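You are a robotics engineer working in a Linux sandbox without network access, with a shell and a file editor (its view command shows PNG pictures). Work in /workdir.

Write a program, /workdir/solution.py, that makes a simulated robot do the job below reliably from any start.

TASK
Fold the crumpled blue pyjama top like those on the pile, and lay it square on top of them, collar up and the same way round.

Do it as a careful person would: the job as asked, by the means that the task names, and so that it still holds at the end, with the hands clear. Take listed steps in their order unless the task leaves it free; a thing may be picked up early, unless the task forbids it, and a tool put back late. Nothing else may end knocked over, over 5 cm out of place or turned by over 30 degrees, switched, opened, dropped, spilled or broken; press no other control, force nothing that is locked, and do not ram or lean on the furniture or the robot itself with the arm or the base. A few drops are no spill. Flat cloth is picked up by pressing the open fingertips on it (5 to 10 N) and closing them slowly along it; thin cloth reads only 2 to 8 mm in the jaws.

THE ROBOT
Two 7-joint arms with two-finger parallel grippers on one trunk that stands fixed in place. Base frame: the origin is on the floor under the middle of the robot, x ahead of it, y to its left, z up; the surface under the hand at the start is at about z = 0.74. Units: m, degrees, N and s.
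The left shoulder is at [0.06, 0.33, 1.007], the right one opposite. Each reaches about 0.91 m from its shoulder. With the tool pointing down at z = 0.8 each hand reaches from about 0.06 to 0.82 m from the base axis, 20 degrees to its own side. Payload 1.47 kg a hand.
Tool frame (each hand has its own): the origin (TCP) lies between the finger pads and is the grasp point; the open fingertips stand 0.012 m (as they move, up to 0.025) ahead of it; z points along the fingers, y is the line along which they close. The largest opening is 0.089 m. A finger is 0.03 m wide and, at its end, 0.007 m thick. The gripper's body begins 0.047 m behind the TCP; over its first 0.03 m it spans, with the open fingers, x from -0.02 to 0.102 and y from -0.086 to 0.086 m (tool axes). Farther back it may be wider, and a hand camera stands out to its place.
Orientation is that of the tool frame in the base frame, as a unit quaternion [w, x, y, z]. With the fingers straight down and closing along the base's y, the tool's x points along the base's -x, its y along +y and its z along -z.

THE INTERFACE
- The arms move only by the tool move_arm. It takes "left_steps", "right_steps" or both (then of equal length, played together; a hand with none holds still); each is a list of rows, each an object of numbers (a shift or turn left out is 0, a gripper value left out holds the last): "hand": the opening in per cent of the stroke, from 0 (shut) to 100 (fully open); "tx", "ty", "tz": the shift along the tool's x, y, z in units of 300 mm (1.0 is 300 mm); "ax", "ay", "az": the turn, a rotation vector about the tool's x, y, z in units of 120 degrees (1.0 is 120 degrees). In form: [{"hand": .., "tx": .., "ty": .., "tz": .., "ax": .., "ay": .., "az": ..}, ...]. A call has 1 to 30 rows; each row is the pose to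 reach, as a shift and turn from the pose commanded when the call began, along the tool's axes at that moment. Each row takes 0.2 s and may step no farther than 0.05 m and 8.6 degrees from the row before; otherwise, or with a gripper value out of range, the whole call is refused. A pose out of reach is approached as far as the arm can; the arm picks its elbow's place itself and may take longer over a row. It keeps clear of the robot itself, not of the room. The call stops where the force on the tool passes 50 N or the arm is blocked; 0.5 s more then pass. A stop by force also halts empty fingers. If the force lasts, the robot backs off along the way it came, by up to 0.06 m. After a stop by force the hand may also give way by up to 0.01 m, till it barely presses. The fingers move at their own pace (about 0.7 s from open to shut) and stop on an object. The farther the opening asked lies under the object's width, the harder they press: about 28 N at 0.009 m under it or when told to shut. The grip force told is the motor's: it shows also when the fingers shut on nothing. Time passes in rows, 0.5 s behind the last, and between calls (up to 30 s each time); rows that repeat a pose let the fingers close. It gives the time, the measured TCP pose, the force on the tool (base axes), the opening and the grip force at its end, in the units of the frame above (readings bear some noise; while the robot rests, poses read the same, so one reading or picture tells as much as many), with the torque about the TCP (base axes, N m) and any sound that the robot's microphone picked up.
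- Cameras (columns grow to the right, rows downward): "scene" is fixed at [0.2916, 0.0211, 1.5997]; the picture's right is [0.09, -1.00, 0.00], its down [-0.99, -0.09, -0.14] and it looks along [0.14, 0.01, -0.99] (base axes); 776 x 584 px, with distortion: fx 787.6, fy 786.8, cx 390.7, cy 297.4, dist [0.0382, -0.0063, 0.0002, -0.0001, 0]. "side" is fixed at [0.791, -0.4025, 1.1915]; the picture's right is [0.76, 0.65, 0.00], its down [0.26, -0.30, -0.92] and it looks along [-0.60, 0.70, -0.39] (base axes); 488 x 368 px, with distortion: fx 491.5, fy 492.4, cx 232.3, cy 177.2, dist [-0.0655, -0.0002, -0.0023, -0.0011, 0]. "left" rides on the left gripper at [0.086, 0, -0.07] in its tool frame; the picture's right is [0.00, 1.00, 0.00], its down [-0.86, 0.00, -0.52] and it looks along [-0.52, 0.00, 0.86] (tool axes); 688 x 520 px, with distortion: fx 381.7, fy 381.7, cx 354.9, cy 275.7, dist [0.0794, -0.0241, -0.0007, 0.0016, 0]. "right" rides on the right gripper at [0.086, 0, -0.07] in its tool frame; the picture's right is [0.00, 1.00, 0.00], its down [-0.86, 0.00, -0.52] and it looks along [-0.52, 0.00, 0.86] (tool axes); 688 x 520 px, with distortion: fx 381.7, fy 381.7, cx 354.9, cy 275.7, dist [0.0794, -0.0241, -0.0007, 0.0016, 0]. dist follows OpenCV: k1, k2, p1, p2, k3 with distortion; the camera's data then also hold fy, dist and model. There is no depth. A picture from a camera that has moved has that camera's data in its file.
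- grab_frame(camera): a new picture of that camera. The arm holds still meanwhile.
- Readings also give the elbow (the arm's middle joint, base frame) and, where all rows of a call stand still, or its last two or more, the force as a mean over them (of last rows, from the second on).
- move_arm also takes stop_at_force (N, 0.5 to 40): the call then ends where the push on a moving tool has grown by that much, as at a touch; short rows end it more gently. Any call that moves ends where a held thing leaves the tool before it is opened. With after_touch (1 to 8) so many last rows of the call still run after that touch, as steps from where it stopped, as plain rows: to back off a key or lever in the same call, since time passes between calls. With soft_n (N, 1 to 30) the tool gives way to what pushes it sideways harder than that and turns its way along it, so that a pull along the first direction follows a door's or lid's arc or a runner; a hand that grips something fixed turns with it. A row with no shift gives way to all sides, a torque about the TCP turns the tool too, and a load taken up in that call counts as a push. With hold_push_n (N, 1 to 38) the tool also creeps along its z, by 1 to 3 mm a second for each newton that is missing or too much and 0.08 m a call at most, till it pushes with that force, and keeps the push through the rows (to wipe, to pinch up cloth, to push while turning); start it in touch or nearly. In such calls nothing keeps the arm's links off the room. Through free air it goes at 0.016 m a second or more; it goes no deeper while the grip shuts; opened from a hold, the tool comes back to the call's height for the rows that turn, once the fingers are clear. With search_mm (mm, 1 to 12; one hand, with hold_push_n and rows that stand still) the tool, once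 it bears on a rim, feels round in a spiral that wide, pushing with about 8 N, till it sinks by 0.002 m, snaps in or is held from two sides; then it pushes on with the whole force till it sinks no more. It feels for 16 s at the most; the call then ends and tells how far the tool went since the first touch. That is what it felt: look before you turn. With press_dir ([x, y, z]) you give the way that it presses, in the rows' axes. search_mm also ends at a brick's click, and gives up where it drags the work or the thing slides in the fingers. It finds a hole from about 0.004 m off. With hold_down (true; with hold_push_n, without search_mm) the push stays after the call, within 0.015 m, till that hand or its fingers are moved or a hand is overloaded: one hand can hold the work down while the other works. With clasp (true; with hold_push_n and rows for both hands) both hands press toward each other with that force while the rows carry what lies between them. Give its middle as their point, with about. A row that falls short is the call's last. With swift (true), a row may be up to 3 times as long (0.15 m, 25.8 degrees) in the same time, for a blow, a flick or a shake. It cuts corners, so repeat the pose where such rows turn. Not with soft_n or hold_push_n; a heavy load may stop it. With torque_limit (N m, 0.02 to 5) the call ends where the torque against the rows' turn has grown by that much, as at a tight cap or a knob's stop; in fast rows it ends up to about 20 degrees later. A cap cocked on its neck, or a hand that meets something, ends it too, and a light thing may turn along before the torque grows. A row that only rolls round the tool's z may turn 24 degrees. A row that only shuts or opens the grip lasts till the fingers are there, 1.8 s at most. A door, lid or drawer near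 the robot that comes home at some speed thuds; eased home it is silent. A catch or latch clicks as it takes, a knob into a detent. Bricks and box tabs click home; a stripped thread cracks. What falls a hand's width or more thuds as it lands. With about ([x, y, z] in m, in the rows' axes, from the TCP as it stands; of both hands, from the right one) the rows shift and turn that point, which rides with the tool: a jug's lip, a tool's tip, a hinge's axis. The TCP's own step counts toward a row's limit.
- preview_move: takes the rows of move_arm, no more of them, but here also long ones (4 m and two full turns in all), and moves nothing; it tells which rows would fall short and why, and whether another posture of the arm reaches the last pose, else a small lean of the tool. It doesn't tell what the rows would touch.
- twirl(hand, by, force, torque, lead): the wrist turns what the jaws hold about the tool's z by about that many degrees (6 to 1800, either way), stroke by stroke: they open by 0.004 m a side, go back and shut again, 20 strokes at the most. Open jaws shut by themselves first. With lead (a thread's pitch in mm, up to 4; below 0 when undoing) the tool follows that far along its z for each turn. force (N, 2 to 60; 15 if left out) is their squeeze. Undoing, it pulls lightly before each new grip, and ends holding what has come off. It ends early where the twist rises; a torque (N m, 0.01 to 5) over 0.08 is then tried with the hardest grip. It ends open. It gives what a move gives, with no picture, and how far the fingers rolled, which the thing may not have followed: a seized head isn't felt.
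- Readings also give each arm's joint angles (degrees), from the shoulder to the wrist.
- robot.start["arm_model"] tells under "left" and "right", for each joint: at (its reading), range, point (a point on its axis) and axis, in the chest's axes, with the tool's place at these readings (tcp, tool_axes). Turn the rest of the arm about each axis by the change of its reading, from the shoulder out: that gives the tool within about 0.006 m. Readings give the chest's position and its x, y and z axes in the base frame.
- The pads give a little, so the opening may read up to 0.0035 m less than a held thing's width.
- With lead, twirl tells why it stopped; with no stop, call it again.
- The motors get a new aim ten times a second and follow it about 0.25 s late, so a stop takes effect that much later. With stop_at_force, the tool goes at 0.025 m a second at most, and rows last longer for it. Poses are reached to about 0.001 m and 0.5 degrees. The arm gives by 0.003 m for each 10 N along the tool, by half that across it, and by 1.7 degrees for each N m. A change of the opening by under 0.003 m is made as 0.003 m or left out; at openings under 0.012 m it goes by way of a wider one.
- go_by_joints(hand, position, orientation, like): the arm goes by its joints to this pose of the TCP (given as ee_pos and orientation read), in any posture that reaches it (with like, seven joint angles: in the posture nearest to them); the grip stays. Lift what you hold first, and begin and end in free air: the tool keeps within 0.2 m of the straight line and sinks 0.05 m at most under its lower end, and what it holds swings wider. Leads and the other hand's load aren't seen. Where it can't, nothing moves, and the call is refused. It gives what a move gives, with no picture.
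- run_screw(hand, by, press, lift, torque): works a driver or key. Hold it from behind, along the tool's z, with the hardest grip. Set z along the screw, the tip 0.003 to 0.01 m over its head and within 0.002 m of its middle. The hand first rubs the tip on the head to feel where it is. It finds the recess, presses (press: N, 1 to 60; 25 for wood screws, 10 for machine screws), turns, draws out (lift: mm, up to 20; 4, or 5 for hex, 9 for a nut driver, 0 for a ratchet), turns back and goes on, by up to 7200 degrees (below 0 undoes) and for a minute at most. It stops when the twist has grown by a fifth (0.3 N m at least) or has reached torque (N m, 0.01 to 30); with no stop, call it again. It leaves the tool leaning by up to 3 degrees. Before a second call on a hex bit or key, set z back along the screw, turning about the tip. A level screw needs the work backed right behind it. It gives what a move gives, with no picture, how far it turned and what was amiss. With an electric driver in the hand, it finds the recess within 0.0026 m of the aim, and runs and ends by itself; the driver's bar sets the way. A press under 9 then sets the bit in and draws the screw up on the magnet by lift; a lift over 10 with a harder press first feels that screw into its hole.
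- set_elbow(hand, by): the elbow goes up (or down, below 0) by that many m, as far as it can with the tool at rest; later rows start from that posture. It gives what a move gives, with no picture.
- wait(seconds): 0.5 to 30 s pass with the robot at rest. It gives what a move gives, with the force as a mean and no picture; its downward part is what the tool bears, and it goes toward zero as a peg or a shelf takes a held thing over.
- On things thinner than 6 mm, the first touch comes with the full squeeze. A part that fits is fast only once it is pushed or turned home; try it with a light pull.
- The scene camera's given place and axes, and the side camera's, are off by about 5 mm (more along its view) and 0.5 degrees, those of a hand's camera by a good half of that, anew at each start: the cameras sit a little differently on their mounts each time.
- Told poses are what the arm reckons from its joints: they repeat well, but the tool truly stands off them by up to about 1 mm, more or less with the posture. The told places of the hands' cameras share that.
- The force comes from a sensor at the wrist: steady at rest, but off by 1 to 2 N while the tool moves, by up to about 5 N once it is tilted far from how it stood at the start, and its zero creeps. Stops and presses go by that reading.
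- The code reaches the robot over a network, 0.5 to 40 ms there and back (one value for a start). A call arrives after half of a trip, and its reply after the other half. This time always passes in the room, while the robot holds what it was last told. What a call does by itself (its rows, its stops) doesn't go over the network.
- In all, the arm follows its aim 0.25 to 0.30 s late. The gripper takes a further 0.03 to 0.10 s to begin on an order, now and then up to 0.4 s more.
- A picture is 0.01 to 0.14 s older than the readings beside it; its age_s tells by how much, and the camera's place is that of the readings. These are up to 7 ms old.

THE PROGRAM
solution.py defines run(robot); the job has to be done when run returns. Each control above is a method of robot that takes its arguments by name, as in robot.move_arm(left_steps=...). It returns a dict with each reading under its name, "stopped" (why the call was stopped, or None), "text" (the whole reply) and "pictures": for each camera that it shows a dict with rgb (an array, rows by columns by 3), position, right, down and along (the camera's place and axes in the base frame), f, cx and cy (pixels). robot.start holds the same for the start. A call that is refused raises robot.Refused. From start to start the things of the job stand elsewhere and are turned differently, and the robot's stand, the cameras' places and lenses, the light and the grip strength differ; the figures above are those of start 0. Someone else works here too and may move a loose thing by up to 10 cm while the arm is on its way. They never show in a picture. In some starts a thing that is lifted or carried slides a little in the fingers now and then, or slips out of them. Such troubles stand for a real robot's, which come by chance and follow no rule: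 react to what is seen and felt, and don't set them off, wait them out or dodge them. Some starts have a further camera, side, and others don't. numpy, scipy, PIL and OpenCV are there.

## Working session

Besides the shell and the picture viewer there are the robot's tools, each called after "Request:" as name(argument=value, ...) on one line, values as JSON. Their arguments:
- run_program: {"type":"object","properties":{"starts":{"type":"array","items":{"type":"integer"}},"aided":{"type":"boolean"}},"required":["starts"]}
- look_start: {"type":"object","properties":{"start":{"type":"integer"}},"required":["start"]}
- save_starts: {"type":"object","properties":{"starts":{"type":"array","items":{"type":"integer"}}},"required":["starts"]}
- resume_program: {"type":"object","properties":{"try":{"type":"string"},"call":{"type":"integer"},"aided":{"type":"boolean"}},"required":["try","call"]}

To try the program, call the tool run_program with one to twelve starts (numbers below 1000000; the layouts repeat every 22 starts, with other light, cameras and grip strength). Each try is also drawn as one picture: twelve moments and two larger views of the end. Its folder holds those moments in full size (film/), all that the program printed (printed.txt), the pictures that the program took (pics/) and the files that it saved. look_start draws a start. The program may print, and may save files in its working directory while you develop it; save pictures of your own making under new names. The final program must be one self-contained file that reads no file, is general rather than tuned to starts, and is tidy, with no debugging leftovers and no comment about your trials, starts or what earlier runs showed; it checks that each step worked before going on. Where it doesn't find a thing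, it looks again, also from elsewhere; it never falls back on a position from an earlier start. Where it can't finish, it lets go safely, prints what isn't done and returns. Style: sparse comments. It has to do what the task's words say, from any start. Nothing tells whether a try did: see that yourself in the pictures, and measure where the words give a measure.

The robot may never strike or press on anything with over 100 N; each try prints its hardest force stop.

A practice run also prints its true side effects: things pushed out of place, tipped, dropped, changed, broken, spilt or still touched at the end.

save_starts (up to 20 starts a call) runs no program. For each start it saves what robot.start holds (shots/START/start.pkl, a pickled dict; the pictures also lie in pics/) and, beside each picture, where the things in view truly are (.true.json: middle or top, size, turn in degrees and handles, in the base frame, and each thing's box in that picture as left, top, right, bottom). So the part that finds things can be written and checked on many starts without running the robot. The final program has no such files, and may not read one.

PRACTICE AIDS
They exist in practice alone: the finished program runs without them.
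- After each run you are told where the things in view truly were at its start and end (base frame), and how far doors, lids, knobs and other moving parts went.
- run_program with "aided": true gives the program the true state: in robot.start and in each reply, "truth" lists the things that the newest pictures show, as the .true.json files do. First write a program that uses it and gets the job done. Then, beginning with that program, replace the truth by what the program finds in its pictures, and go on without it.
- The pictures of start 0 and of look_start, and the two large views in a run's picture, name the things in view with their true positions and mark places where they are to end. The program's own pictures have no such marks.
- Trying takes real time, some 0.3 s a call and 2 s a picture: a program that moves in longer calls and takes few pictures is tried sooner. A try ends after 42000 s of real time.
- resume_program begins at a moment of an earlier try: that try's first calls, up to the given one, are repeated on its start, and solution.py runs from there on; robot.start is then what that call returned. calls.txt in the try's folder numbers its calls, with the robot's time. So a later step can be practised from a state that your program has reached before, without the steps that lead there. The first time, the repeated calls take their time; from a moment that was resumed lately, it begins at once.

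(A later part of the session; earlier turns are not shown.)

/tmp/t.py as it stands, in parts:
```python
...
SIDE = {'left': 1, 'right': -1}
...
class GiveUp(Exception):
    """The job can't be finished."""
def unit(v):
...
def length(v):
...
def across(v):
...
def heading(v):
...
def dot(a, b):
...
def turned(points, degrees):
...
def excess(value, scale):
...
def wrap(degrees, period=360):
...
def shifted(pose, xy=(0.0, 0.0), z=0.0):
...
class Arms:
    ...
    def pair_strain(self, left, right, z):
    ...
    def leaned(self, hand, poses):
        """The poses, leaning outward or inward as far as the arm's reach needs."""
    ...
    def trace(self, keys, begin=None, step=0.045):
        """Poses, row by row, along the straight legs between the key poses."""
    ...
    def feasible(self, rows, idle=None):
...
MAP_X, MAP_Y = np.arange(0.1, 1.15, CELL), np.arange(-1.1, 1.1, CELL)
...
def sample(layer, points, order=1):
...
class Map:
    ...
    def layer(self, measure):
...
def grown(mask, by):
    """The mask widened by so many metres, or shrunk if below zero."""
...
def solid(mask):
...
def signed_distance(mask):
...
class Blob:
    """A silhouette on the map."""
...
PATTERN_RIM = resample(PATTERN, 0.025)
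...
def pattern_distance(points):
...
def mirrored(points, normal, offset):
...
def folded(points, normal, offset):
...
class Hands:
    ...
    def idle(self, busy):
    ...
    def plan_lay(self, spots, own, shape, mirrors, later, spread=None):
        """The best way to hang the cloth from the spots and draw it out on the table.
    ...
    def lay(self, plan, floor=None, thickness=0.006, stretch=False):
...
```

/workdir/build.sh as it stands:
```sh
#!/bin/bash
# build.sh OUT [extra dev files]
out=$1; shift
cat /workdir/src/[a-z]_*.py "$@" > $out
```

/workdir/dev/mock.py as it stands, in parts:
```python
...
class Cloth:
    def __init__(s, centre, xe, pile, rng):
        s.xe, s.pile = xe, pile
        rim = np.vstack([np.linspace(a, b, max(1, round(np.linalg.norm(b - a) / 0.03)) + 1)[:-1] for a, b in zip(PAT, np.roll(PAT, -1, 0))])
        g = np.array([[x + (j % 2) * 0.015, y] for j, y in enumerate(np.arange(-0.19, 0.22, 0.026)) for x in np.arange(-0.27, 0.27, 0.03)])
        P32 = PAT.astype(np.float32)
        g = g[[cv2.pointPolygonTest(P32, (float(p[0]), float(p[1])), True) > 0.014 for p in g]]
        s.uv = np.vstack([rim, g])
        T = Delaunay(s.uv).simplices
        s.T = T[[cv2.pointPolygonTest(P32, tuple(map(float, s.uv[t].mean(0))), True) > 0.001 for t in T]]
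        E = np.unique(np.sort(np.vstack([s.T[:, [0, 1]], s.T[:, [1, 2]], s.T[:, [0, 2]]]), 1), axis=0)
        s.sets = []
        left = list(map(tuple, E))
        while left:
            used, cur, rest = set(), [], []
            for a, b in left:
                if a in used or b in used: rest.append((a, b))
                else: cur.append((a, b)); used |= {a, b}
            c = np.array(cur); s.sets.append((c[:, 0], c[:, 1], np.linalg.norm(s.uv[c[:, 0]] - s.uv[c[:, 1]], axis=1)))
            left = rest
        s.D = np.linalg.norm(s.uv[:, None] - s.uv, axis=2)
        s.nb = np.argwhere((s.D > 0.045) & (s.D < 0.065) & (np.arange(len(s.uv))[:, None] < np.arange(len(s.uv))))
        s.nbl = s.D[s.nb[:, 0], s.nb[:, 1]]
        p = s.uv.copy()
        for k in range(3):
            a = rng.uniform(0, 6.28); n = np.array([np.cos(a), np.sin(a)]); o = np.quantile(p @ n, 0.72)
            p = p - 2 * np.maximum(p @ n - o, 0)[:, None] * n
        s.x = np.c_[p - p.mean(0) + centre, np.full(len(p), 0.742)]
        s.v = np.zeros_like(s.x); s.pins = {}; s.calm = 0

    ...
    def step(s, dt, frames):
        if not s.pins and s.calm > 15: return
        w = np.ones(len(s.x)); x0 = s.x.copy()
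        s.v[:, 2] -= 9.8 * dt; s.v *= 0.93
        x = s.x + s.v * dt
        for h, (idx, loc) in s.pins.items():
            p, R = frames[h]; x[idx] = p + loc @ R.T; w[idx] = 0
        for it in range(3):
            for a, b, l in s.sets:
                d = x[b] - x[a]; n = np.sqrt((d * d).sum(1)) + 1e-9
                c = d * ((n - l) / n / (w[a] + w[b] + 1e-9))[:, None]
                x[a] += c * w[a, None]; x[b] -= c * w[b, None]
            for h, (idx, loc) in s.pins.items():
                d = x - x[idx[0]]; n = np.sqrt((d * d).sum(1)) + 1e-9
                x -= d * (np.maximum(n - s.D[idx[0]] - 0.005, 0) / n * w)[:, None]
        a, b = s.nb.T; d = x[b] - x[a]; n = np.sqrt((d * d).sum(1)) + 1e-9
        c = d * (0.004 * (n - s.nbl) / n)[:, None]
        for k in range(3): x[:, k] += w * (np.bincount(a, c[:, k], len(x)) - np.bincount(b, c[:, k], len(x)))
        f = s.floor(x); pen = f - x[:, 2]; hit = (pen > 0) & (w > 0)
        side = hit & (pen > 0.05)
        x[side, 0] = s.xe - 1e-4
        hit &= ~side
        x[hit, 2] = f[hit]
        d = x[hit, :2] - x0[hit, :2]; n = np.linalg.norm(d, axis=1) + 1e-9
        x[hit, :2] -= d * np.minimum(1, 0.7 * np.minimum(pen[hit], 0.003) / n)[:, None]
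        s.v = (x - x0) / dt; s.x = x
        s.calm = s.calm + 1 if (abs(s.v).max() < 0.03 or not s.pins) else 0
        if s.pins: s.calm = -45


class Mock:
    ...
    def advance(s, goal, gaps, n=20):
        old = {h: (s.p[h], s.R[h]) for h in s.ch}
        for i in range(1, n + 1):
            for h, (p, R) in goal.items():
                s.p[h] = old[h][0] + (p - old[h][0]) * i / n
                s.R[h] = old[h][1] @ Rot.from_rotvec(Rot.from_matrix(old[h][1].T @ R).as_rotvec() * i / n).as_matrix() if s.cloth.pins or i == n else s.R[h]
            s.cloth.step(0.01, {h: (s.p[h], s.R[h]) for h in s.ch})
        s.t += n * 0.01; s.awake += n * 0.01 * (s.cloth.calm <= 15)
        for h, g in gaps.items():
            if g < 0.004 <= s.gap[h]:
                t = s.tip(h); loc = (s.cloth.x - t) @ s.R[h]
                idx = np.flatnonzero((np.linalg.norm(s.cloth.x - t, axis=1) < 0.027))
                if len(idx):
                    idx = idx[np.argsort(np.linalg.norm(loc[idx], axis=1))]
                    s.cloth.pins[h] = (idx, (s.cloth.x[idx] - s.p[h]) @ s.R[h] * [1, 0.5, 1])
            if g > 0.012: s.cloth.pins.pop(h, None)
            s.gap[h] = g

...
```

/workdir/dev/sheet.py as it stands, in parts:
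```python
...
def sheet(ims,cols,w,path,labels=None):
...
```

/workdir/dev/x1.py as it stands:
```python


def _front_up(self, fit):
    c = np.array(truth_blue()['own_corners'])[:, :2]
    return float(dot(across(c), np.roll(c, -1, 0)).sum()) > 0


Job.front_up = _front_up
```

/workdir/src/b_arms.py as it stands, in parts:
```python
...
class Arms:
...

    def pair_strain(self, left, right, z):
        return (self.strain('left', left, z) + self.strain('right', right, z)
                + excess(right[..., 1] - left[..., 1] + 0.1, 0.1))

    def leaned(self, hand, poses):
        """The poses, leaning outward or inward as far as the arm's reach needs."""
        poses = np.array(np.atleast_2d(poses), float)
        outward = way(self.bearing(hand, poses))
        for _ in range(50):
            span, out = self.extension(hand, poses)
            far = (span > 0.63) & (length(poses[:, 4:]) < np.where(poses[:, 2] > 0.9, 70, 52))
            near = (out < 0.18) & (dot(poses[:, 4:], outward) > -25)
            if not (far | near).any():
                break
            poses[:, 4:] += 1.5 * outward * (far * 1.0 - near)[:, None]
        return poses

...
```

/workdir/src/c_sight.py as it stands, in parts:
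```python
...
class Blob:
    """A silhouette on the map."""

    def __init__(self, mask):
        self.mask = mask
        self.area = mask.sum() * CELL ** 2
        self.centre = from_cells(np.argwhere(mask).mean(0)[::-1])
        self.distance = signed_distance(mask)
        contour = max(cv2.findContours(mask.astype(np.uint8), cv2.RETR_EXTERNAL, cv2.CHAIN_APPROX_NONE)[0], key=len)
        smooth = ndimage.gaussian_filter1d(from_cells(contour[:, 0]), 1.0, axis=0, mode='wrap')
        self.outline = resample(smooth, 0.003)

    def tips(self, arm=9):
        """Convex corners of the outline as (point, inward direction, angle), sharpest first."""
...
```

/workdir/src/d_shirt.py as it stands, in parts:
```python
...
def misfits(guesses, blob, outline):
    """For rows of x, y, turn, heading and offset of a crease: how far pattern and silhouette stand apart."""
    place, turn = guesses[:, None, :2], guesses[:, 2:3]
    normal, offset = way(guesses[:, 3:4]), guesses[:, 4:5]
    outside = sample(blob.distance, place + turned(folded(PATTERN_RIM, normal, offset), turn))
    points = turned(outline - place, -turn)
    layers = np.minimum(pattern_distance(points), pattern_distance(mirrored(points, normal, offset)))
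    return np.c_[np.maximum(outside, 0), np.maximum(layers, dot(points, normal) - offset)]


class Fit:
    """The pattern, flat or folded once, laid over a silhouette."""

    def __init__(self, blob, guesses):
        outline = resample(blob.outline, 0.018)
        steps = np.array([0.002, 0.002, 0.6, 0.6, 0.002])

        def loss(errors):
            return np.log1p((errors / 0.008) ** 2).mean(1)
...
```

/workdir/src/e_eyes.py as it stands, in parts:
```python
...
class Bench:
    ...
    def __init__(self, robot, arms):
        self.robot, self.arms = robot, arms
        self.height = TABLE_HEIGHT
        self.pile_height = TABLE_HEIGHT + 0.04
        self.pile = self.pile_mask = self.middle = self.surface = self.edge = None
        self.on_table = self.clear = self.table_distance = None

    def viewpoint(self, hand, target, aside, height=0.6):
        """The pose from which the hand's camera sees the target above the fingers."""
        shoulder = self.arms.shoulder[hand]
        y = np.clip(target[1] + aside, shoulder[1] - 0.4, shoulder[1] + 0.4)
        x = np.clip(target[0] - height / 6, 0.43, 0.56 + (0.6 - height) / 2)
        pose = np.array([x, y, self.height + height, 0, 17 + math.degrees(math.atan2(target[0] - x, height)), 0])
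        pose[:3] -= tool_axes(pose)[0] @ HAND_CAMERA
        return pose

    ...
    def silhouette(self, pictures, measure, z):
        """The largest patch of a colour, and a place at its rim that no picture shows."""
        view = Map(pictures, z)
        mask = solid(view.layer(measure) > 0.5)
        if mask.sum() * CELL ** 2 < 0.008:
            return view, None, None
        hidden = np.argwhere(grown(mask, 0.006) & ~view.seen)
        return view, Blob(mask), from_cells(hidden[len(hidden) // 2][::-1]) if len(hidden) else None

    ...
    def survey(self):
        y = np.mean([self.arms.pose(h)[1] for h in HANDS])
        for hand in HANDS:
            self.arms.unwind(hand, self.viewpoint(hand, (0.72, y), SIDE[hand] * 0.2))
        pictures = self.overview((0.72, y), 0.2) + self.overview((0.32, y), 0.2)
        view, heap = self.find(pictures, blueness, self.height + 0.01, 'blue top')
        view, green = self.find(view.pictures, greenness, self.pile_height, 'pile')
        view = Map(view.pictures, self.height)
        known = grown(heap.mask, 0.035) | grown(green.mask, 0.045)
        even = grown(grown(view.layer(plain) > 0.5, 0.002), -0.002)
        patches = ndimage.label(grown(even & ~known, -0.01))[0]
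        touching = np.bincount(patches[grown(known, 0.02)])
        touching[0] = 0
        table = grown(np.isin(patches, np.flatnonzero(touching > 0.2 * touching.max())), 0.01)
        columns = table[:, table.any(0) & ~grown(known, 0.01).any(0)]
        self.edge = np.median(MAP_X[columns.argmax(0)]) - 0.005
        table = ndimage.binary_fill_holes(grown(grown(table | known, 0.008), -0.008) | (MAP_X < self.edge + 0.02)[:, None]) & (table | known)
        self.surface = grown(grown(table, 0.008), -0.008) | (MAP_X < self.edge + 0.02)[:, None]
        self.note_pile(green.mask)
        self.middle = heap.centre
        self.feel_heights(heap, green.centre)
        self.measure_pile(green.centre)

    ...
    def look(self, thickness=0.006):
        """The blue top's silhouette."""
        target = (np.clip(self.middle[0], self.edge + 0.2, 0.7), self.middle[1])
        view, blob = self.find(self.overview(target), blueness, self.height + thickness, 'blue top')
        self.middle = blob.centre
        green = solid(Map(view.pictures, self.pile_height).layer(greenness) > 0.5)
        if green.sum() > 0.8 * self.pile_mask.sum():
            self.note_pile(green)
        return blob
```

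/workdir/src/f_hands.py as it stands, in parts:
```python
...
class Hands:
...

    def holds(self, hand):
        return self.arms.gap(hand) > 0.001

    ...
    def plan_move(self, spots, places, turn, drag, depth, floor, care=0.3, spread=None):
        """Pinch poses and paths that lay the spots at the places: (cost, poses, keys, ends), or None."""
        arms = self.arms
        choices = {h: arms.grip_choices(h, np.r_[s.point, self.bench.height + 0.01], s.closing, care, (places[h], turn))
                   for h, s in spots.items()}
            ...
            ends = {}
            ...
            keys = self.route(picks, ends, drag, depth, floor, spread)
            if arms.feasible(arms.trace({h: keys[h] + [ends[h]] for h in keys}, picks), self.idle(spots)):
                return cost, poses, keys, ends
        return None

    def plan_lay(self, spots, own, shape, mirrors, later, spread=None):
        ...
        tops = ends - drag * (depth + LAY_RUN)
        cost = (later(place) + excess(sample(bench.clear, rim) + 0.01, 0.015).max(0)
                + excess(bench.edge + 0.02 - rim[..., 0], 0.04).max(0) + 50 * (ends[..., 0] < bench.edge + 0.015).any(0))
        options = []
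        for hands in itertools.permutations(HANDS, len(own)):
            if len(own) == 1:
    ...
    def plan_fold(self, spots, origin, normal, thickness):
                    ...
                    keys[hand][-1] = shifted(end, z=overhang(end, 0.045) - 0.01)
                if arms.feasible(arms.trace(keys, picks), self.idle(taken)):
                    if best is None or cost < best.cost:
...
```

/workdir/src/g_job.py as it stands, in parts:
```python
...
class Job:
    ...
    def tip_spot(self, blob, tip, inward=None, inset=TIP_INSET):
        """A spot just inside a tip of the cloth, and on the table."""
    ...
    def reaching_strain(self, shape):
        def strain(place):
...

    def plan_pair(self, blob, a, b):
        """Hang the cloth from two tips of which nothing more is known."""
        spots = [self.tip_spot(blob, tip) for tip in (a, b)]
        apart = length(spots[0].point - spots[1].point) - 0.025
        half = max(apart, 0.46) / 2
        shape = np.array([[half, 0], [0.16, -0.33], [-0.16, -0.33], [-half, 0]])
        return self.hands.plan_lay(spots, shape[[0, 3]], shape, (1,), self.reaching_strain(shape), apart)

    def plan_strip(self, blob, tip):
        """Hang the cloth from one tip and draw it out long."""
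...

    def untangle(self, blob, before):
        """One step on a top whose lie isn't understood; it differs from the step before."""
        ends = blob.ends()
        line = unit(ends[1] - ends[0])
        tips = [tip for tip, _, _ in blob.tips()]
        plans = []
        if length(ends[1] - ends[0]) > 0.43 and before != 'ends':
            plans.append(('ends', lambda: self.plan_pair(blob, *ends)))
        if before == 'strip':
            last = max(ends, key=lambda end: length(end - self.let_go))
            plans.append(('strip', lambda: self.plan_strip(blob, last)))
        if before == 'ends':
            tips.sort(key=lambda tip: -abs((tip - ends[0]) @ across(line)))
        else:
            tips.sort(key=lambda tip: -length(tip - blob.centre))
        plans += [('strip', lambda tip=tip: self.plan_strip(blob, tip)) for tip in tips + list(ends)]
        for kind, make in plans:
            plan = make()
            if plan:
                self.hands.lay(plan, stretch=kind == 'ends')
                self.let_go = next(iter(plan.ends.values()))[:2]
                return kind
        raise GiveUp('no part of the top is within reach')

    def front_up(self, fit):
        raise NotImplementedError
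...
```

View /workdir/mock/8/sheet.png

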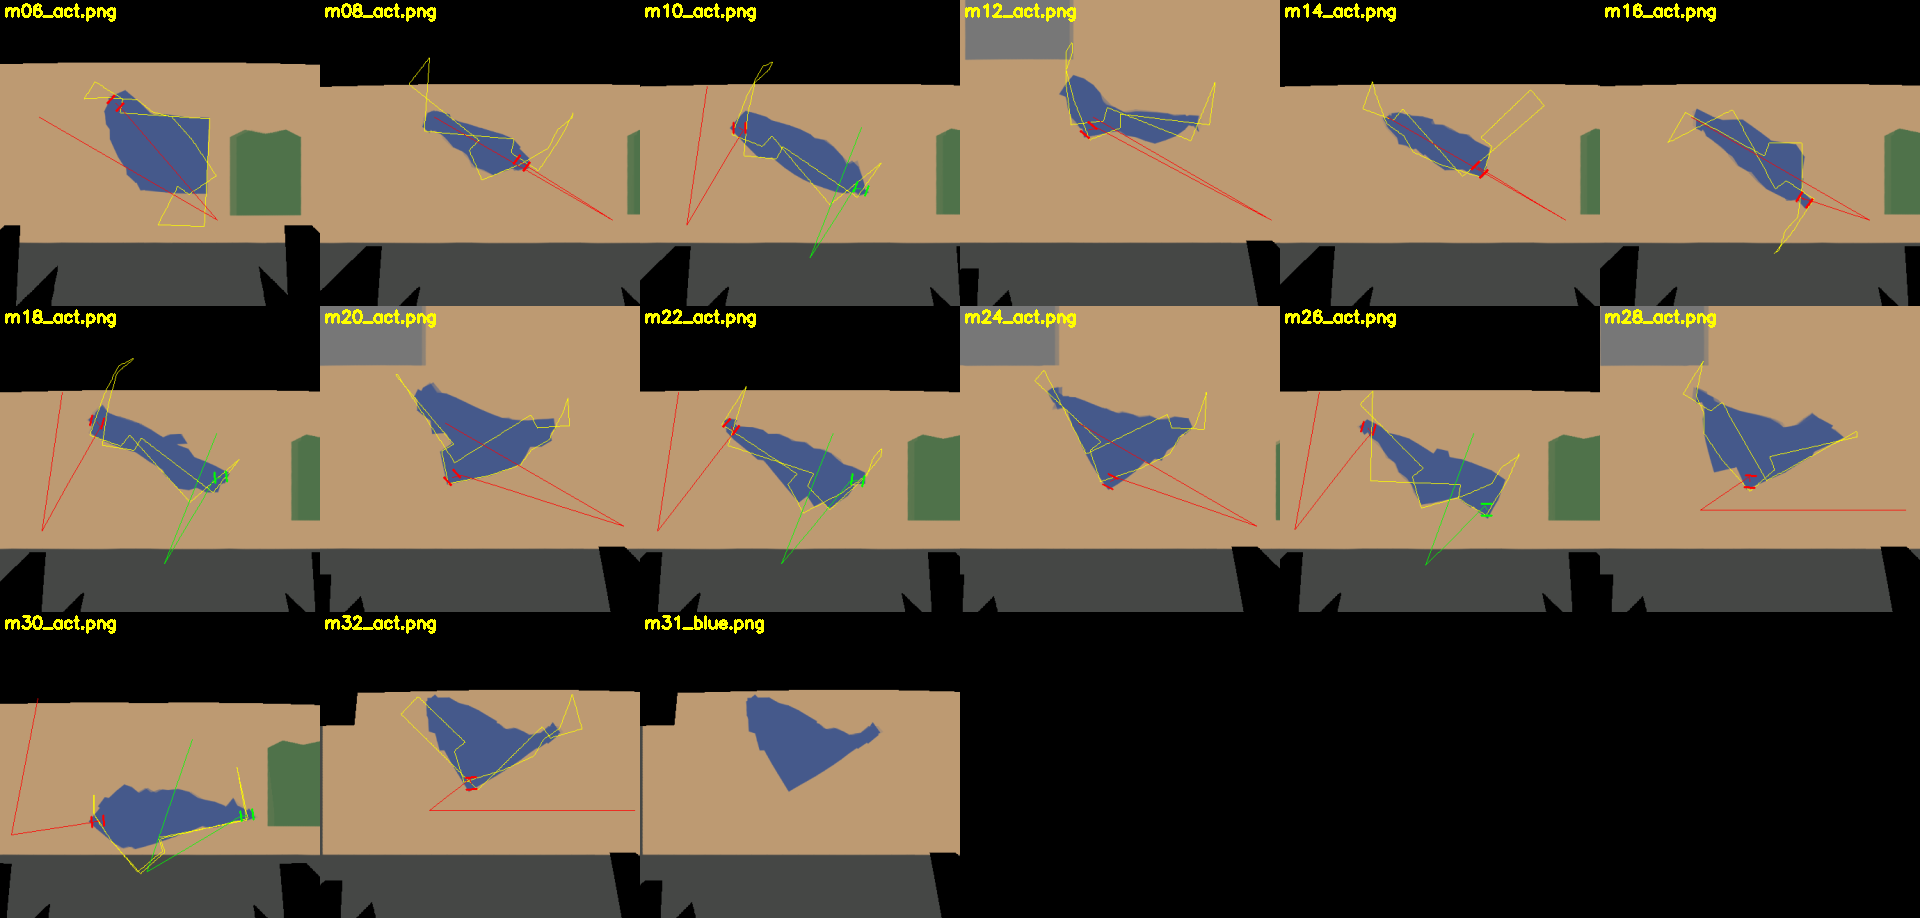

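```bash
cd /workdir; python - <<'E'
s=open('src/g_job.py').read()
a=s.index("    def plan_pair(self"); b=s.index("    def plan_strip(")
s=s[:a]+'''    def plan_pair(self, blob, a, b):
        """Hang the cloth from two tips of which nothing more is known."""
        spots = [self.tip_spot(blob, tip) for tip in (a, b)]
        apart = length(spots[0].point - spots[1].point) - 0.025
        half, depth = (max(apart, 0.46) / 2, 0.33) if apart > 0.36 else (0.21, 0.42)
        shape = np.array([[half, 0], [0.16, -depth], [-0.16, -depth], [-half, 0]])
        return self.hands.plan_lay(spots, shape[[0, 3]], shape, (1,), self.reaching_strain(shape), max(apart, 0.22))

'''+s[b:]
a=s.index("    def untangle(self"); b=s.index("    def front_up(")
s=s[:a]+'''    def untangle(self, blob, before):
        """One step on a top whose lie isn't understood; it differs from the step before."""
        ends = blob.ends()
        line = unit(ends[1] - ends[0])
        tips = sorted((tip for tip, _, _ in blob.tips()), key=lambda tip: -length(tip - blob.centre))
        options = []
        if before == 'ends':
            tips.sort(key=lambda tip: -abs((tip - ends[0]) @ across(line)))
            options += [('apex', tips[0], end) for end in sorted(ends, key=lambda end: -length(end - tips[0]))
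                        if length(end - tips[0]) > 0.2]
        elif length(ends[1] - ends[0]) > 0.43:
            options.append(('ends', *ends))
        if before == 'strip':
            options.append(('strip', max(ends, key=lambda end: length(end - self.let_go))))
        for kind, *points in options + [('strip', tip) for tip in tips + list(ends)]:
            plan = self.plan_strip(blob, *points) if kind == 'strip' else self.plan_pair(blob, *points)
            if plan:
                self.hands.lay(plan, stretch=kind != 'strip')
                self.let_go = next(iter(plan.ends.values()))[:2]
                return kind
        raise GiveUp('no part of the top is within reach')

'''+s[b:]
open('src/g_job.py','w').write(s)
s=open('src/f_hands.py').read()
s=s.replace('''        cost = (later(place) + excess(sample(bench.clear, rim) + 0.01, 0.015).max(0)
                + excess(bench.edge + 0.02 - rim[..., 0], 0.04).max(0) + 50 * (ends[..., 0] < bench.edge + 0.015).any(0))
''','''        cost = (later(place) + excess(sample(bench.clear, rim) + 0.01, 0.015).max(0)
                + excess(sample(bench.roomy, ends) + 0.1, 0.02).max(0) + (wrap(heading(drag), 90) / 80) ** 2
                + excess(bench.edge + 0.02 - rim[..., 0], 0.04).max(0) + 50 * (ends[..., 0] < bench.edge + 0.015).any(0))
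''')
open('src/f_hands.py','w').write(s)
s=open('src/e_eyes.py').read()
s=s.replace('''        table = ndimage.binary_fill_holes(grown(grown(table | known, 0.008), -0.008) | (MAP_X < self.edge + 0.02)[:, None]) & (table | known)
        self.surface = grown(grown(table, 0.008), -0.008) | (MAP_X < self.edge + 0.02)[:, None]
''','''        self.surface = grown(grown(table | known | (MAP_X < self.edge + 0.02)[:, None], 0.014), -0.014)
        self.roomy = signed_distance(self.surface)
''').replace("self.on_table = self.clear = self.table_distance = None","self.roomy = self.clear = None")
open('src/e_eyes.py','w').write(s)
s=open('dev/mock.py').read()
s=s.replace("c = d * (0.004 *","c = d * (0.03 *")
s=s.replace("for k in range(3):\n            a = rng","if os.environ.get('FLAT'): p = p @ np.array([[0, 1], [-1, 0]]) * [1, 1]; centre = np.array([min(xe + 0.26, 0.67), max(0, pile[1] + 0.36)]) + p.mean(0)\n        for k in range(0 if os.environ.get('FLAT') else 3):\n            a = rng")
open('dev/mock.py','w').write(s)
E
./build.sh /tmp/t.py dev/debug.py dev/x1.py; (FLAT=1 python dev/runmock.py /tmp/t.py 8,12,13 &  FLAT=1 python dev/runmock.py /tmp/t.py 21,11,17; wait); grep -v "^   #\|truth" mock/8/log.txt | cut -c1-260 | head -50; python - <<'E'
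import cv2,numpy as np
cv2.imwrite('/workdir/view/a.png',np.vstack([cv2.imread(f'/workdir/mock/{k}/sheet.png')[:306] for k in (8,12,13,21,11,17)]))
E
```

```text
Not done: the top could not be spread out
21 real 40 sim 131 awake 26 acts 14 downs 12 ikwarn 0 []
Not done: the top could not be spread out
8 real 40 sim 183 awake 26 acts 14 downs 12 ikwarn 0 []
Not done: the top is not folded on the pile
11 real 9 sim 88 awake 9 acts 4 downs 7 ikwarn 0 []
Not done: the top could not be spread out
12 real 28 sim 193 awake 26 acts 17 downs 17 ikwarn 20 [(161.8, 'left', np.float64(0.026), [0.87, 0.15, 0.87], [175.0, -71.0, -134.0, 48.0, -78.0, 47.0, 56.0])]
13 real 13 sim 133 awake 32 acts 5 downs 0 ikwarn 0 []
Not done: the top could not be spread out
17 real 46 sim 168 awake 35 acts 18 downs 14 ikwarn 0 []
FOUND blue top pics 4 z 0.750 area 0.1449 centre [0.557, 0.0] long [0.517]
FOUND pile pics 4 z 0.780 area 0.0428 centre [0.497, -0.365] long [0.28]
FOUND pile pics 2 z 0.780 area 0.0431 centre [0.497, -0.365] long [0.28]
BOX centre [0.501, -0.365] axis 0.0 w 0.191 l 0.231 fill 0.98 spill 0.000
SURVEY edge 0.303 height 0.737 pile 0.78 {'name': 'folded green pyjama top', 'centre': [np.float64(0.501), np.float64(-0.365), 0.771], 'yaw': -90}
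FOUND blue top pics 2 z 0.743 area 0.1460 centre [0.558, 0.0] long [0.517]
FIT n24 err 0.02 worst 0.003 centre [0.562, -0.001] turn 90.1 crease 0 offset 1.000
ACT cost 3.7 flip True {'left': [0.76, 0.14, 0.75, 90.0, -0.0, -15.0], 'right': [0.76, -0.14, 0.75, 75.0, 2.59, 9.66]} -> {'left': [0.61, 0.32, 0.75, 15.15, 0.0, 0.0], 'right': [0.36, 0.25, 0.75, 0.15, 0.0, 0.0]} {}
FOUND blue top pics 4 z 0.743 area 0.1306 centre [0.546, 0.098] long [0.485]
FIT n24 err 0.75 worst 0.048 centre [0.538, 0.122] turn 199.7 crease 0 offset 1.000
FIT n4032 err 0.02 worst 0.003 centre [0.538, 0.124] turn 199.8 crease -90 offset 0.166
ACT cost 2.5 flip False {'left': [0.64, 0.26, 0.75, 19.62, 0.0, 0.0], 'right': [0.37, 0.16, 0.75, 34.62, 0.0, 0.0]} -> {'left': [0.61, 0.32, 0.75, 15.0, 0.0, 0.0], 'right': [0.36, 0.25, 0.75, 30.0, 0.0, 0.0]} {}
FOUND blue top pics 2 z 0.743 area 0.1128 centre [0.525, 0.132] long [0.453]
FIT n24 err 1.29 worst 0.102 centre [0.514, 0.18] turn 194.1 crease 0 offset 1.000
FIT n4032 err 0.18 worst 0.029 centre [0.514, 0.181] turn 193.9 crease -91 offset 0.114
ACT cost 7.8 flip False {'left': [0.68, 0.06, 0.75, -1.45, 0.0, -0.0], 'right': [0.42, -0.01, 0.75, 13.55, 0.0, 0.0]} -> {'left': [0.7, -0.06, 0.75, -0.0, 7.68, -4.69], 'right': [0.45, -0.12, 0.75, 15.0, 0.0, 0.0]} {}
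FOUND blue top pics 4 z 0.743 area 0.1211 centre [0.532, 0.078] long [0.515]
FIT n24 err 1.19 worst 0.070 centre [0.532, 0.052] turn 194.5 crease 0 offset 1.000
FIT n4032 err 0.39 worst 0.070 centre [0.534, 0.049] turn 194.7 crease 90 offset 0.143
ACT cost 2.6 flip False {'left': [0.62, 0.28, 0.75, 15.2, 0.0, 0.0], 'right': [0.35, 0.21, 0.75, 30.2, 0.0, 0.0]} -> {'left': [0.61, 0.32, 0.75, 15.01, 0.0, 0.0], 'right': [0.36, 0.25, 0.75, 30.01, 0.0, 0.0]} {}
SET DOWN Trouble: the arms are in each other's way
FOUND blue top pics 4 z 0.743 area 0.1212 centre [0.532, 0.078] long [0.515]
FIT n24 err 1.19 worst 0.070 centre [0.532, 0.052] turn 194.6 crease 0 offset 1.000
FIT n4032 err 0.39 worst 0.070 centre [0.533, 0.049] turn 194.6 crease 90 offset 0.143
ACT cost 2.6 flip False {'left': [0.62, 0.28, 0.75, 15.05, 0.0, 0.0], 'right': [0.35, 0.2, 0.75, 30.05, 0.0, 0.0]} -> {'left': [0.61, 0.32, 0.75, 14.92, 0.0, 0.0], 'right': [0.36, 0.25, 0.75, 29.92, 0.0, 0.0]} {}
SET DOWN Trouble: the arms are in each other's way
FOUND blue top pics 4 z 0.743 area 0.1212 centre [0.532, 0.078] long [0.515]
FIT n24 err 1.19 worst 0.070 centre [0.532, 0.052] turn 194.6 crease 0 offset 1.000
FIT n4032 err 0.39 worst 0.070 centre [0.533, 0.049] turn 194.6 crease 90 offset 0.143
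ACT cost 2.6 flip False {'left': [0.62, 0.28, 0.75, 15.05, 0.0, 0.0], 'right': [0.35, 0.2, 0.75, 30.05, 0.0, 0.0]} -> {'left': [0.61, 0.32, 0.75, 14.92, 0.0, 0.0], 'right': [0.36, 0.25, 0.75, 29.92, 0.0, 0.0]} {}
SET DOWN Trouble: the arms are in each other's way
FOUND blue top pics 4 z 0.743 area 0.1213 centre [0.532, 0.078] long [0.515]
FIT n24 err 1.18 worst 0.070 centre [0.532, 0.052] turn 194.5 crease 0 offset 1.000
FIT n4032 err 0.39 worst 0.070 centre [0.534, 0.049] turn 194.6 crease 90 offset 0.143
ACT cost 2.6 flip False {'left': [0.62, 0.28, 0.75, 15.02, 0.0, 0.0], 'right': [0.35, 0.2, 0.75, 30.02, 0.0, 0.0]} -> {'left': [0.61, 0.32, 0.75, 14.89, 0.0, 0.0], 'right': [0.36, 0.25, 0.75, 29.89, 0.0, 0.0]} {}
SET DOWN Trouble: the arms are in each other's way
FOUND blue top pics 4 z 0.743 area 0.1213 centre [0.532, 0.078] long [0.515]
FIT n24 err 1.19 worst 0.070 centre [0.532, 0.052] turn 194.6 crease 0 offset 1.000
FIT n4032 err 0.39 worst 0.070 centre [0.533, 0.049] turn 194.6 crease 90 offset 0.143
ACT cost 2.6 flip False {'left': [0.62, 0.28, 0.75, 15.06, 0.0, 0.0], 'right': [0.35, 0.2, 0.75, 30.06, 0.0, 0.0]} -> {'left': [0.61, 0.32, 0.75, 14.92, 0.0, 0.0], 'right': [0.36, 0.25, 0.75, 29.92, 0.0, 0.0]} {}
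SET DOWN Trouble: the arms are in each other's way
FOUND blue top pics 4 z 0.743 area 0.1213 centre [0.532, 0.078] long [0.515]
FIT n24 err 1.19 worst 0.070 centre [0.532, 0.052] turn 194.6 crease 0 offset 1.000
FIT n4032 err 0.39 worst 0.070 centre [0.533, 0.049] turn 194.6 crease 90 offset 0.143
ACT cost 2.6 flip False {'left': [0.62, 0.28, 0.75, 15.05, 0.0, 0.0], 'right': [0.35, 0.2, 0.75, 30.05, 0.0, 0.0]} -> {'left': [0.61, 0.32, 0.75, 14.92, 0.0, 0.0], 'right': [0.36, 0.25, 0.75, 29.92, 0.0, 0.0]} {}
SET DOWN Trouble: the arms are in each other's way
FOUND blue top pics 4 z 0.743 area 0.1212 centre [0.532, 0.078] long [0.515]
FIT n24 err 1.19 worst 0.070 centre [0.532, 0.052] turn 194.6 crease 0 offset 1.000
FIT n4032 err 0.39 worst 0.070 centre [0.534, 0.049] turn 194.6 crease 90 offset 0.143
ACT cost 2.6 flip False {'left': [0.62, 0.28, 0.75, 15.05, 0.0, 0.0], 'right': [0.35, 0.2, 0.75, 30.05, 0.0, 0.0]} -> {'left': [0.61, 0.32, 0.75, 14.91, 0.0, 0.0], 'right': [0.36, 0.25, 0.75, 29.91, 0.0, 0.0]} {}
```

View /workdir/view/a.png

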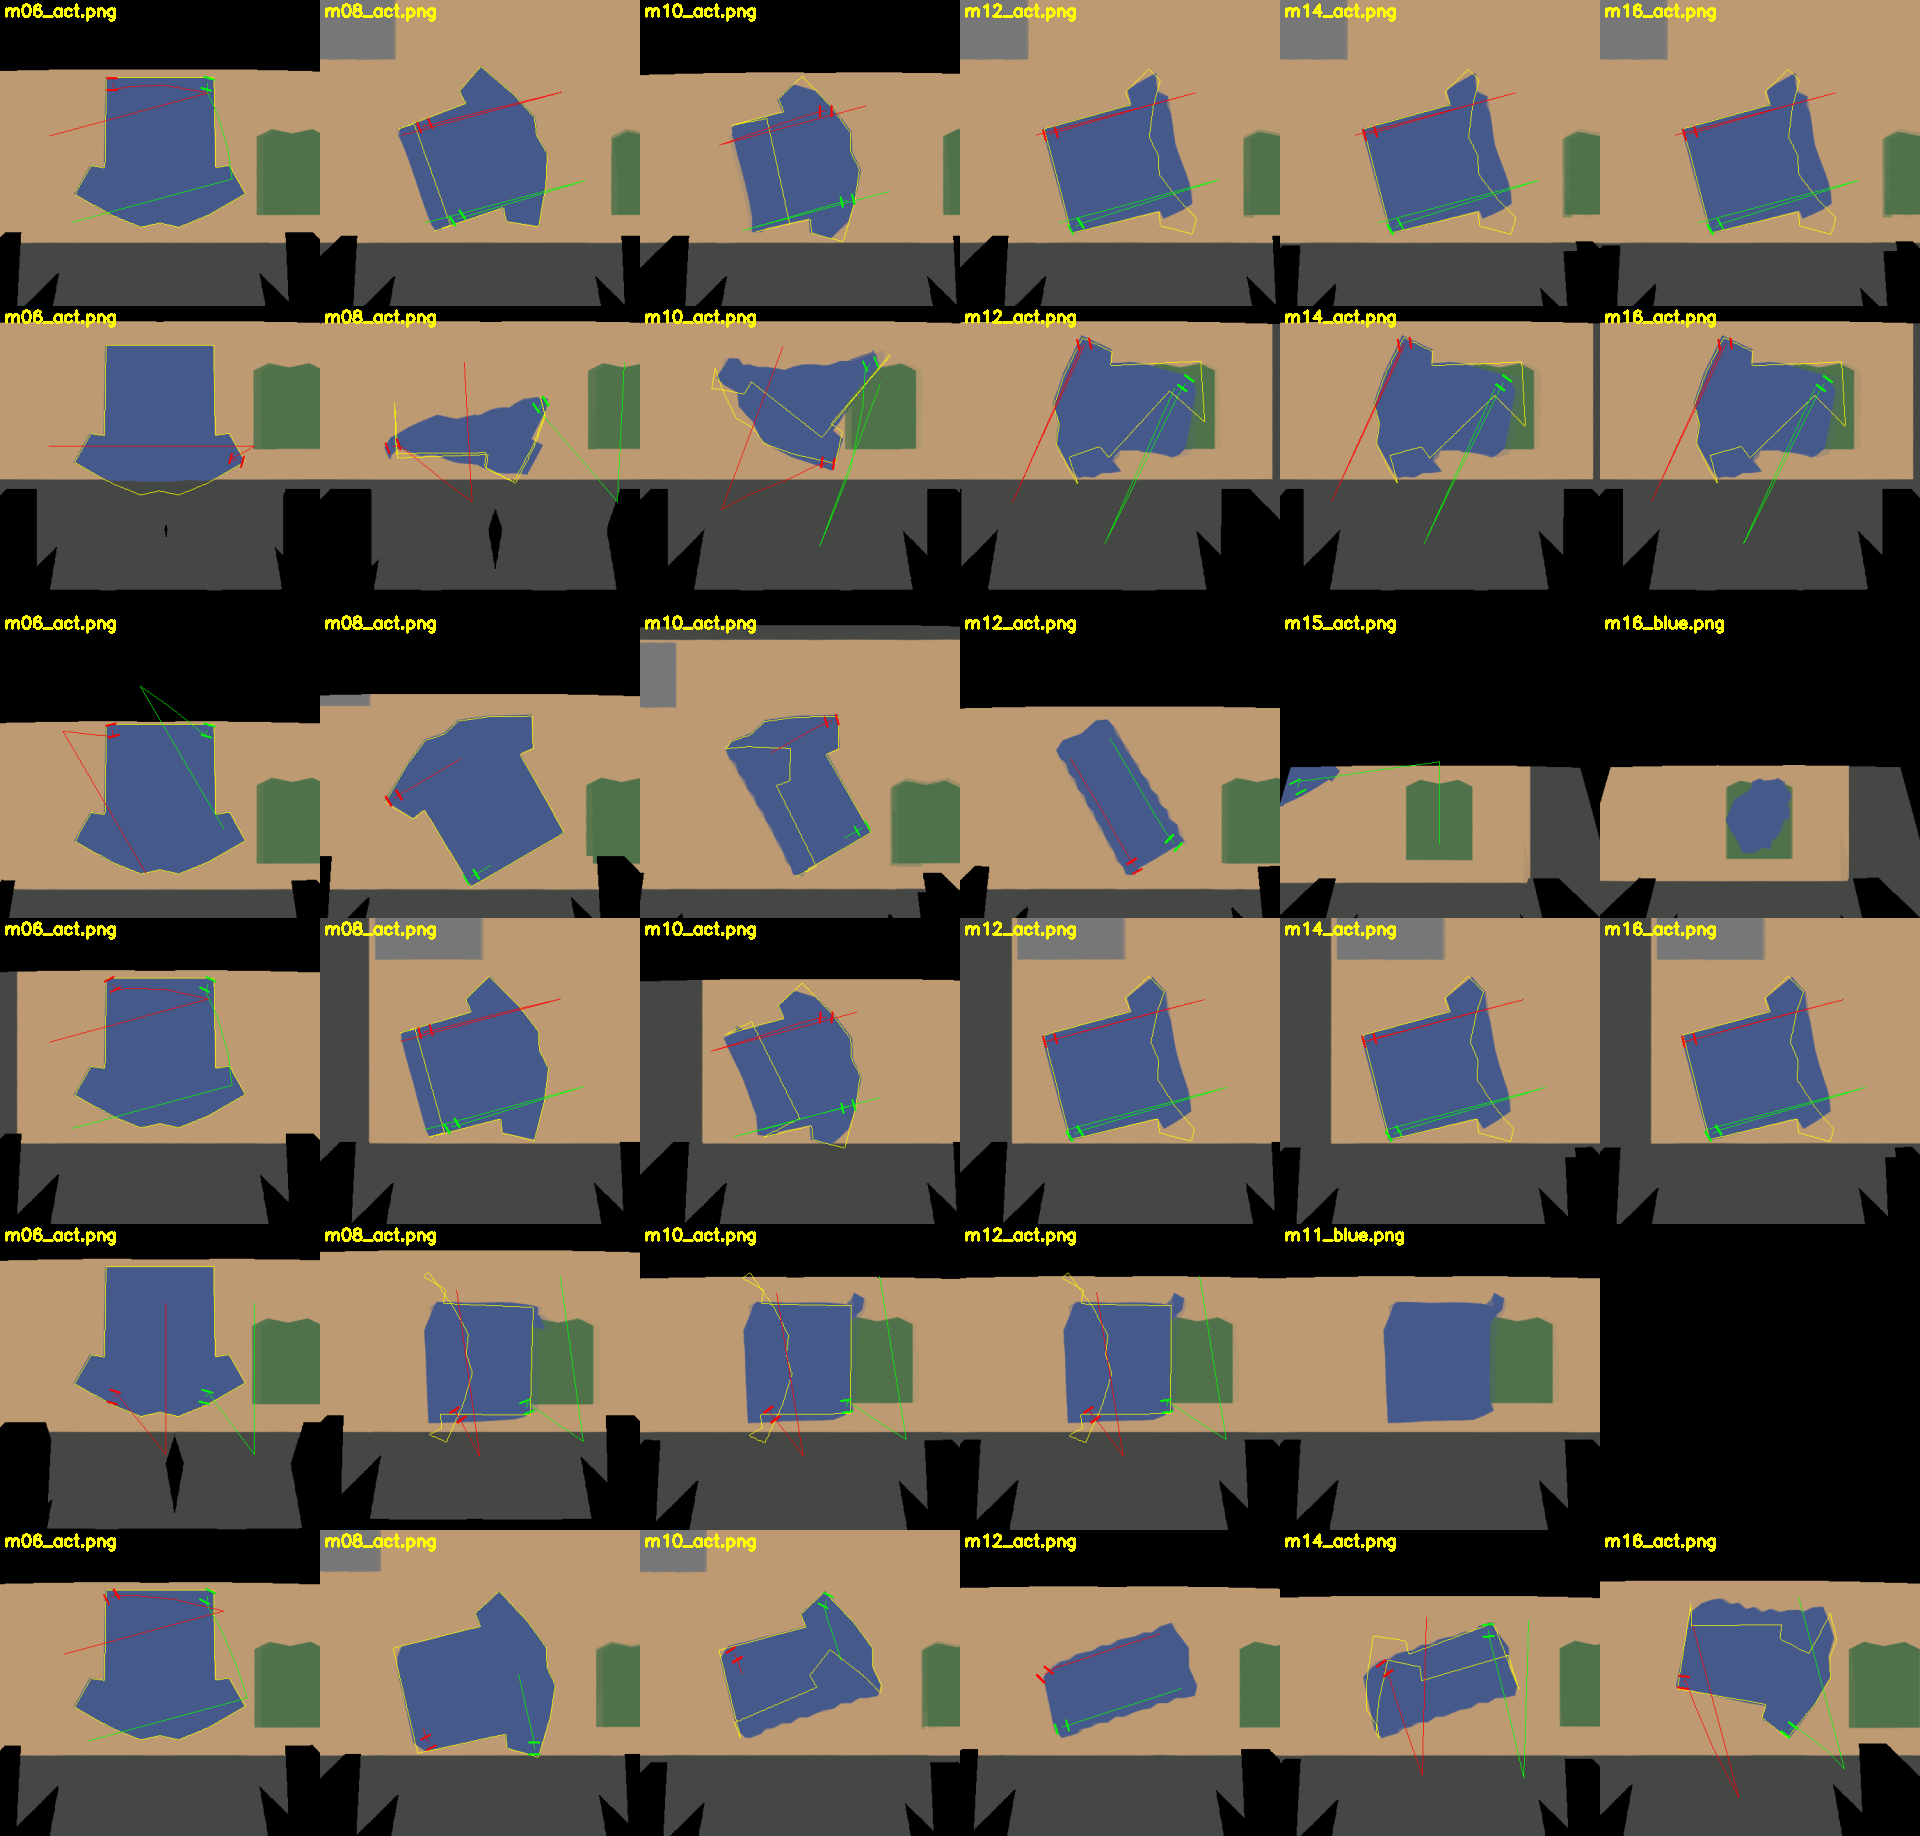

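```bash
cd /workdir; python - <<'E'
s=open('src/b_arms.py').read()
a=s.index("    def pair_strain("); b=s.index("    def leaned(")
s=s[:a]+'''    def pair_strain(self, left, right, z):
        """A rough cost of having both hands at the points, each beside the other's arm."""
        cost = self.strain('left', left, z) + self.strain('right', right, z)
        for hand, own, other in (('left', left, right), ('right', right, left)):
            arm, apart = unit(own - self.shoulder[hand][:2]), other - own
            beside = np.where(dot(apart, arm) > 0, length(apart), -SIDE[hand] * dot(apart, across(arm)))
            cost = cost + excess(np.minimum(0.25, length(apart)) - beside, 0.05)
        return cost

'''+s[b:]
open('src/b_arms.py','w').write(s)

s=open('src/f_hands.py').read()
s=s.replace('''    def holds(self, hand):''','''    def feasible(self, poses, keys):
        """Whether the hands can come down on the poses and then follow the keys."""
        over = {h: shifted(p, z=0.11) for h, p in poses.items()}
        return self.arms.feasible(self.arms.trace({h: [p, *keys[h]] for h, p in poses.items()}, over), self.idle(poses))

    def holds(self, hand):''')
s=s.replace("if arms.feasible(arms.trace({h: keys[h] + [ends[h]] for h in keys}, picks), self.idle(spots)):","if self.feasible(picks, {h: keys[h] + [ends[h], shifted(ends[h], z=0.09)] for h in keys}):")
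s=s.replace("if arms.feasible(arms.trace(keys, picks), self.idle(taken)):","if self.feasible(picks, {h: k + [shifted(k[-1], z=0.09)] for h, k in keys.items()}):")
open('src/f_hands.py','w').write(s)

s=open('src/c_sight.py').read()
s=s.replace('''    """A silhouette on the map."""

    def __init__(self, mask):
        self.mask = mask
''','''    """A silhouette on the map; cloth that hangs over the table's brink is not part of it."""

    def __init__(self, mask, brink):
        self.mask, self.brink = mask, brink
''')
open('src/c_sight.py','w').write(s)

s=open('src/d_shirt.py').read()
a=s.index("    outside = sample("); b=s.index("class Fit:")
s=s[:a]+'''    rim = place + turned(folded(PATTERN_RIM, normal, offset), turn)
    hanging = np.maximum(blob.brink + 0.006 - rim[..., 0], 0)
    rim[..., 0] += hanging
    outside = np.maximum(sample(blob.distance, rim), 0) + 0.03 * hanging
    points = turned(outline - place, -turn)
    layers = np.minimum(pattern_distance(points), pattern_distance(mirrored(points, normal, offset)))
    apart = np.maximum(layers, dot(points, normal) - offset)
    return np.c_[outside, np.where(outline[:, 0] < blob.brink + 0.008, np.maximum(apart, 0), apart)]


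'''+s[b:]
open('src/d_shirt.py','w').write(s)

s=open('src/e_eyes.py').read()
s=s.replace("mask = solid(view.layer(measure) > 0.5)","mask = solid((view.layer(measure) > 0.5) & (MAP_X > self.edge)[:, None])")
s=s.replace("Blob(mask)","Blob(mask, self.edge)")
s=s.replace("self.pile = self.pile_mask = self.middle = self.surface = self.edge = None","self.edge = 0.0\n        self.pile = self.pile_mask = self.middle = self.surface = None")
s=s.replace("x = np.clip(target[0] - height / 6, 0.43, 0.56 + (0.6 - height) / 2)","x = np.clip(target[0] - height / 5, 0.43, 0.56 + (0.6 - height) / 2)")
s=s.replace("17 + math.degrees","19 + math.degrees")
s=s.replace("target = (np.clip(self.middle[0], self.edge + 0.2, 0.7), self.middle[1])","target = (np.clip(self.middle[0], self.edge + 0.22, self.edge + 0.3), self.middle[1])")
open('src/e_eyes.py','w').write(s)
s=open('src/g_job.py').read()
s=s.replace("(0.21, 0.42)","(0.21, 0.44)")
open('src/g_job.py','w').write(s)
s=open('dev/mock.py').read()
s=s.replace("if os.environ.get('FLAT'): p = p @ np.array([[0, 1], [-1, 0]]) * [1, 1]; centre = np.array([min(xe + 0.26, 0.67), max(0, pile[1] + 0.36)]) + p.mean(0)","if os.environ.get('FLAT'): p = p @ np.array([[0, 1], [-1, 0]]) * [float(os.environ['FLAT']), 1]; centre = np.array([min(xe + 0.26, 0.62), max(0, pile[1] + 0.38)]) + p.mean(0)")
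s=s.replace("(s.cloth.x[idx] - s.p[h]) @ s.R[h] * [1, 0.5, 1])","(s.cloth.x[idx] - s.p[h]) @ s.R[h] * [1, 0.5, 1])\n                    s.cloth.pins[h] = tuple(v[:1] for v in s.cloth.pins[h])")
open('dev/mock.py','w').write(s)
E
cat > dev/ms.py <<'E'
import cv2,numpy as np,sys
rows=int(sys.argv[2]) if len(sys.argv)>2 else 1
cv2.imwrite('/workdir/view/a.png',np.vstack([cv2.imread(f'/workdir/mock/{k}/sheet.png')[:306*rows] for k in sys.argv[1].split(',')]))
E
./build.sh /tmp/t.py dev/debug.py dev/x1.py; (FLAT=1 python dev/runmock.py /tmp/t.py 8,12,13 &  FLAT=1 python dev/runmock.py /tmp/t.py 21,11,17; wait); grep -h "SET DOWN" mock/*/log.txt | sort | uniq -c; python dev/ms.py 8,12,13,21,11,17
```

```text
21 real 11 sim 134 awake 32 acts 5 downs 0 ikwarn 0 []
8 real 12 sim 133 awake 32 acts 5 downs 0 ikwarn 0 []
Not done: the top is not folded on the pile
12 real 17 sim 125 awake 18 acts 10 downs 12 ikwarn 1 [(61.5, 'right', np.float64(0.011), [0.9, -0.1, 1.11], [175.0, -60.0, -135.0, 46.0, -66.0, 23.0, 56.0])]
Not done: the top is not folded on the pile
11 real 24 sim 168 awake 26 acts 12 downs 13 ikwarn 0 []
17 real 11 sim 137 awake 32 acts 5 downs 0 ikwarn 0 []
Not done: the top could not be spread out
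13 real 53 sim 377 awake 142 acts 17 downs 2 ikwarn 7 [(282.1, 'right', np.float64(0.023), [0.7, 0.01, 0.81], [175.0, -68.0, -121.0, 66.0, -62.0, 63.0, -90.0])]
      1 SET DOWN GiveUp: the top could not be spread out
      2 SET DOWN GiveUp: the top is not folded on the pile
     21 SET DOWN Trouble: force
      2 SET DOWN Trouble: the arms are in each other's way
      1 SET DOWN Trouble: the sides are not folded to the width of the pile
```

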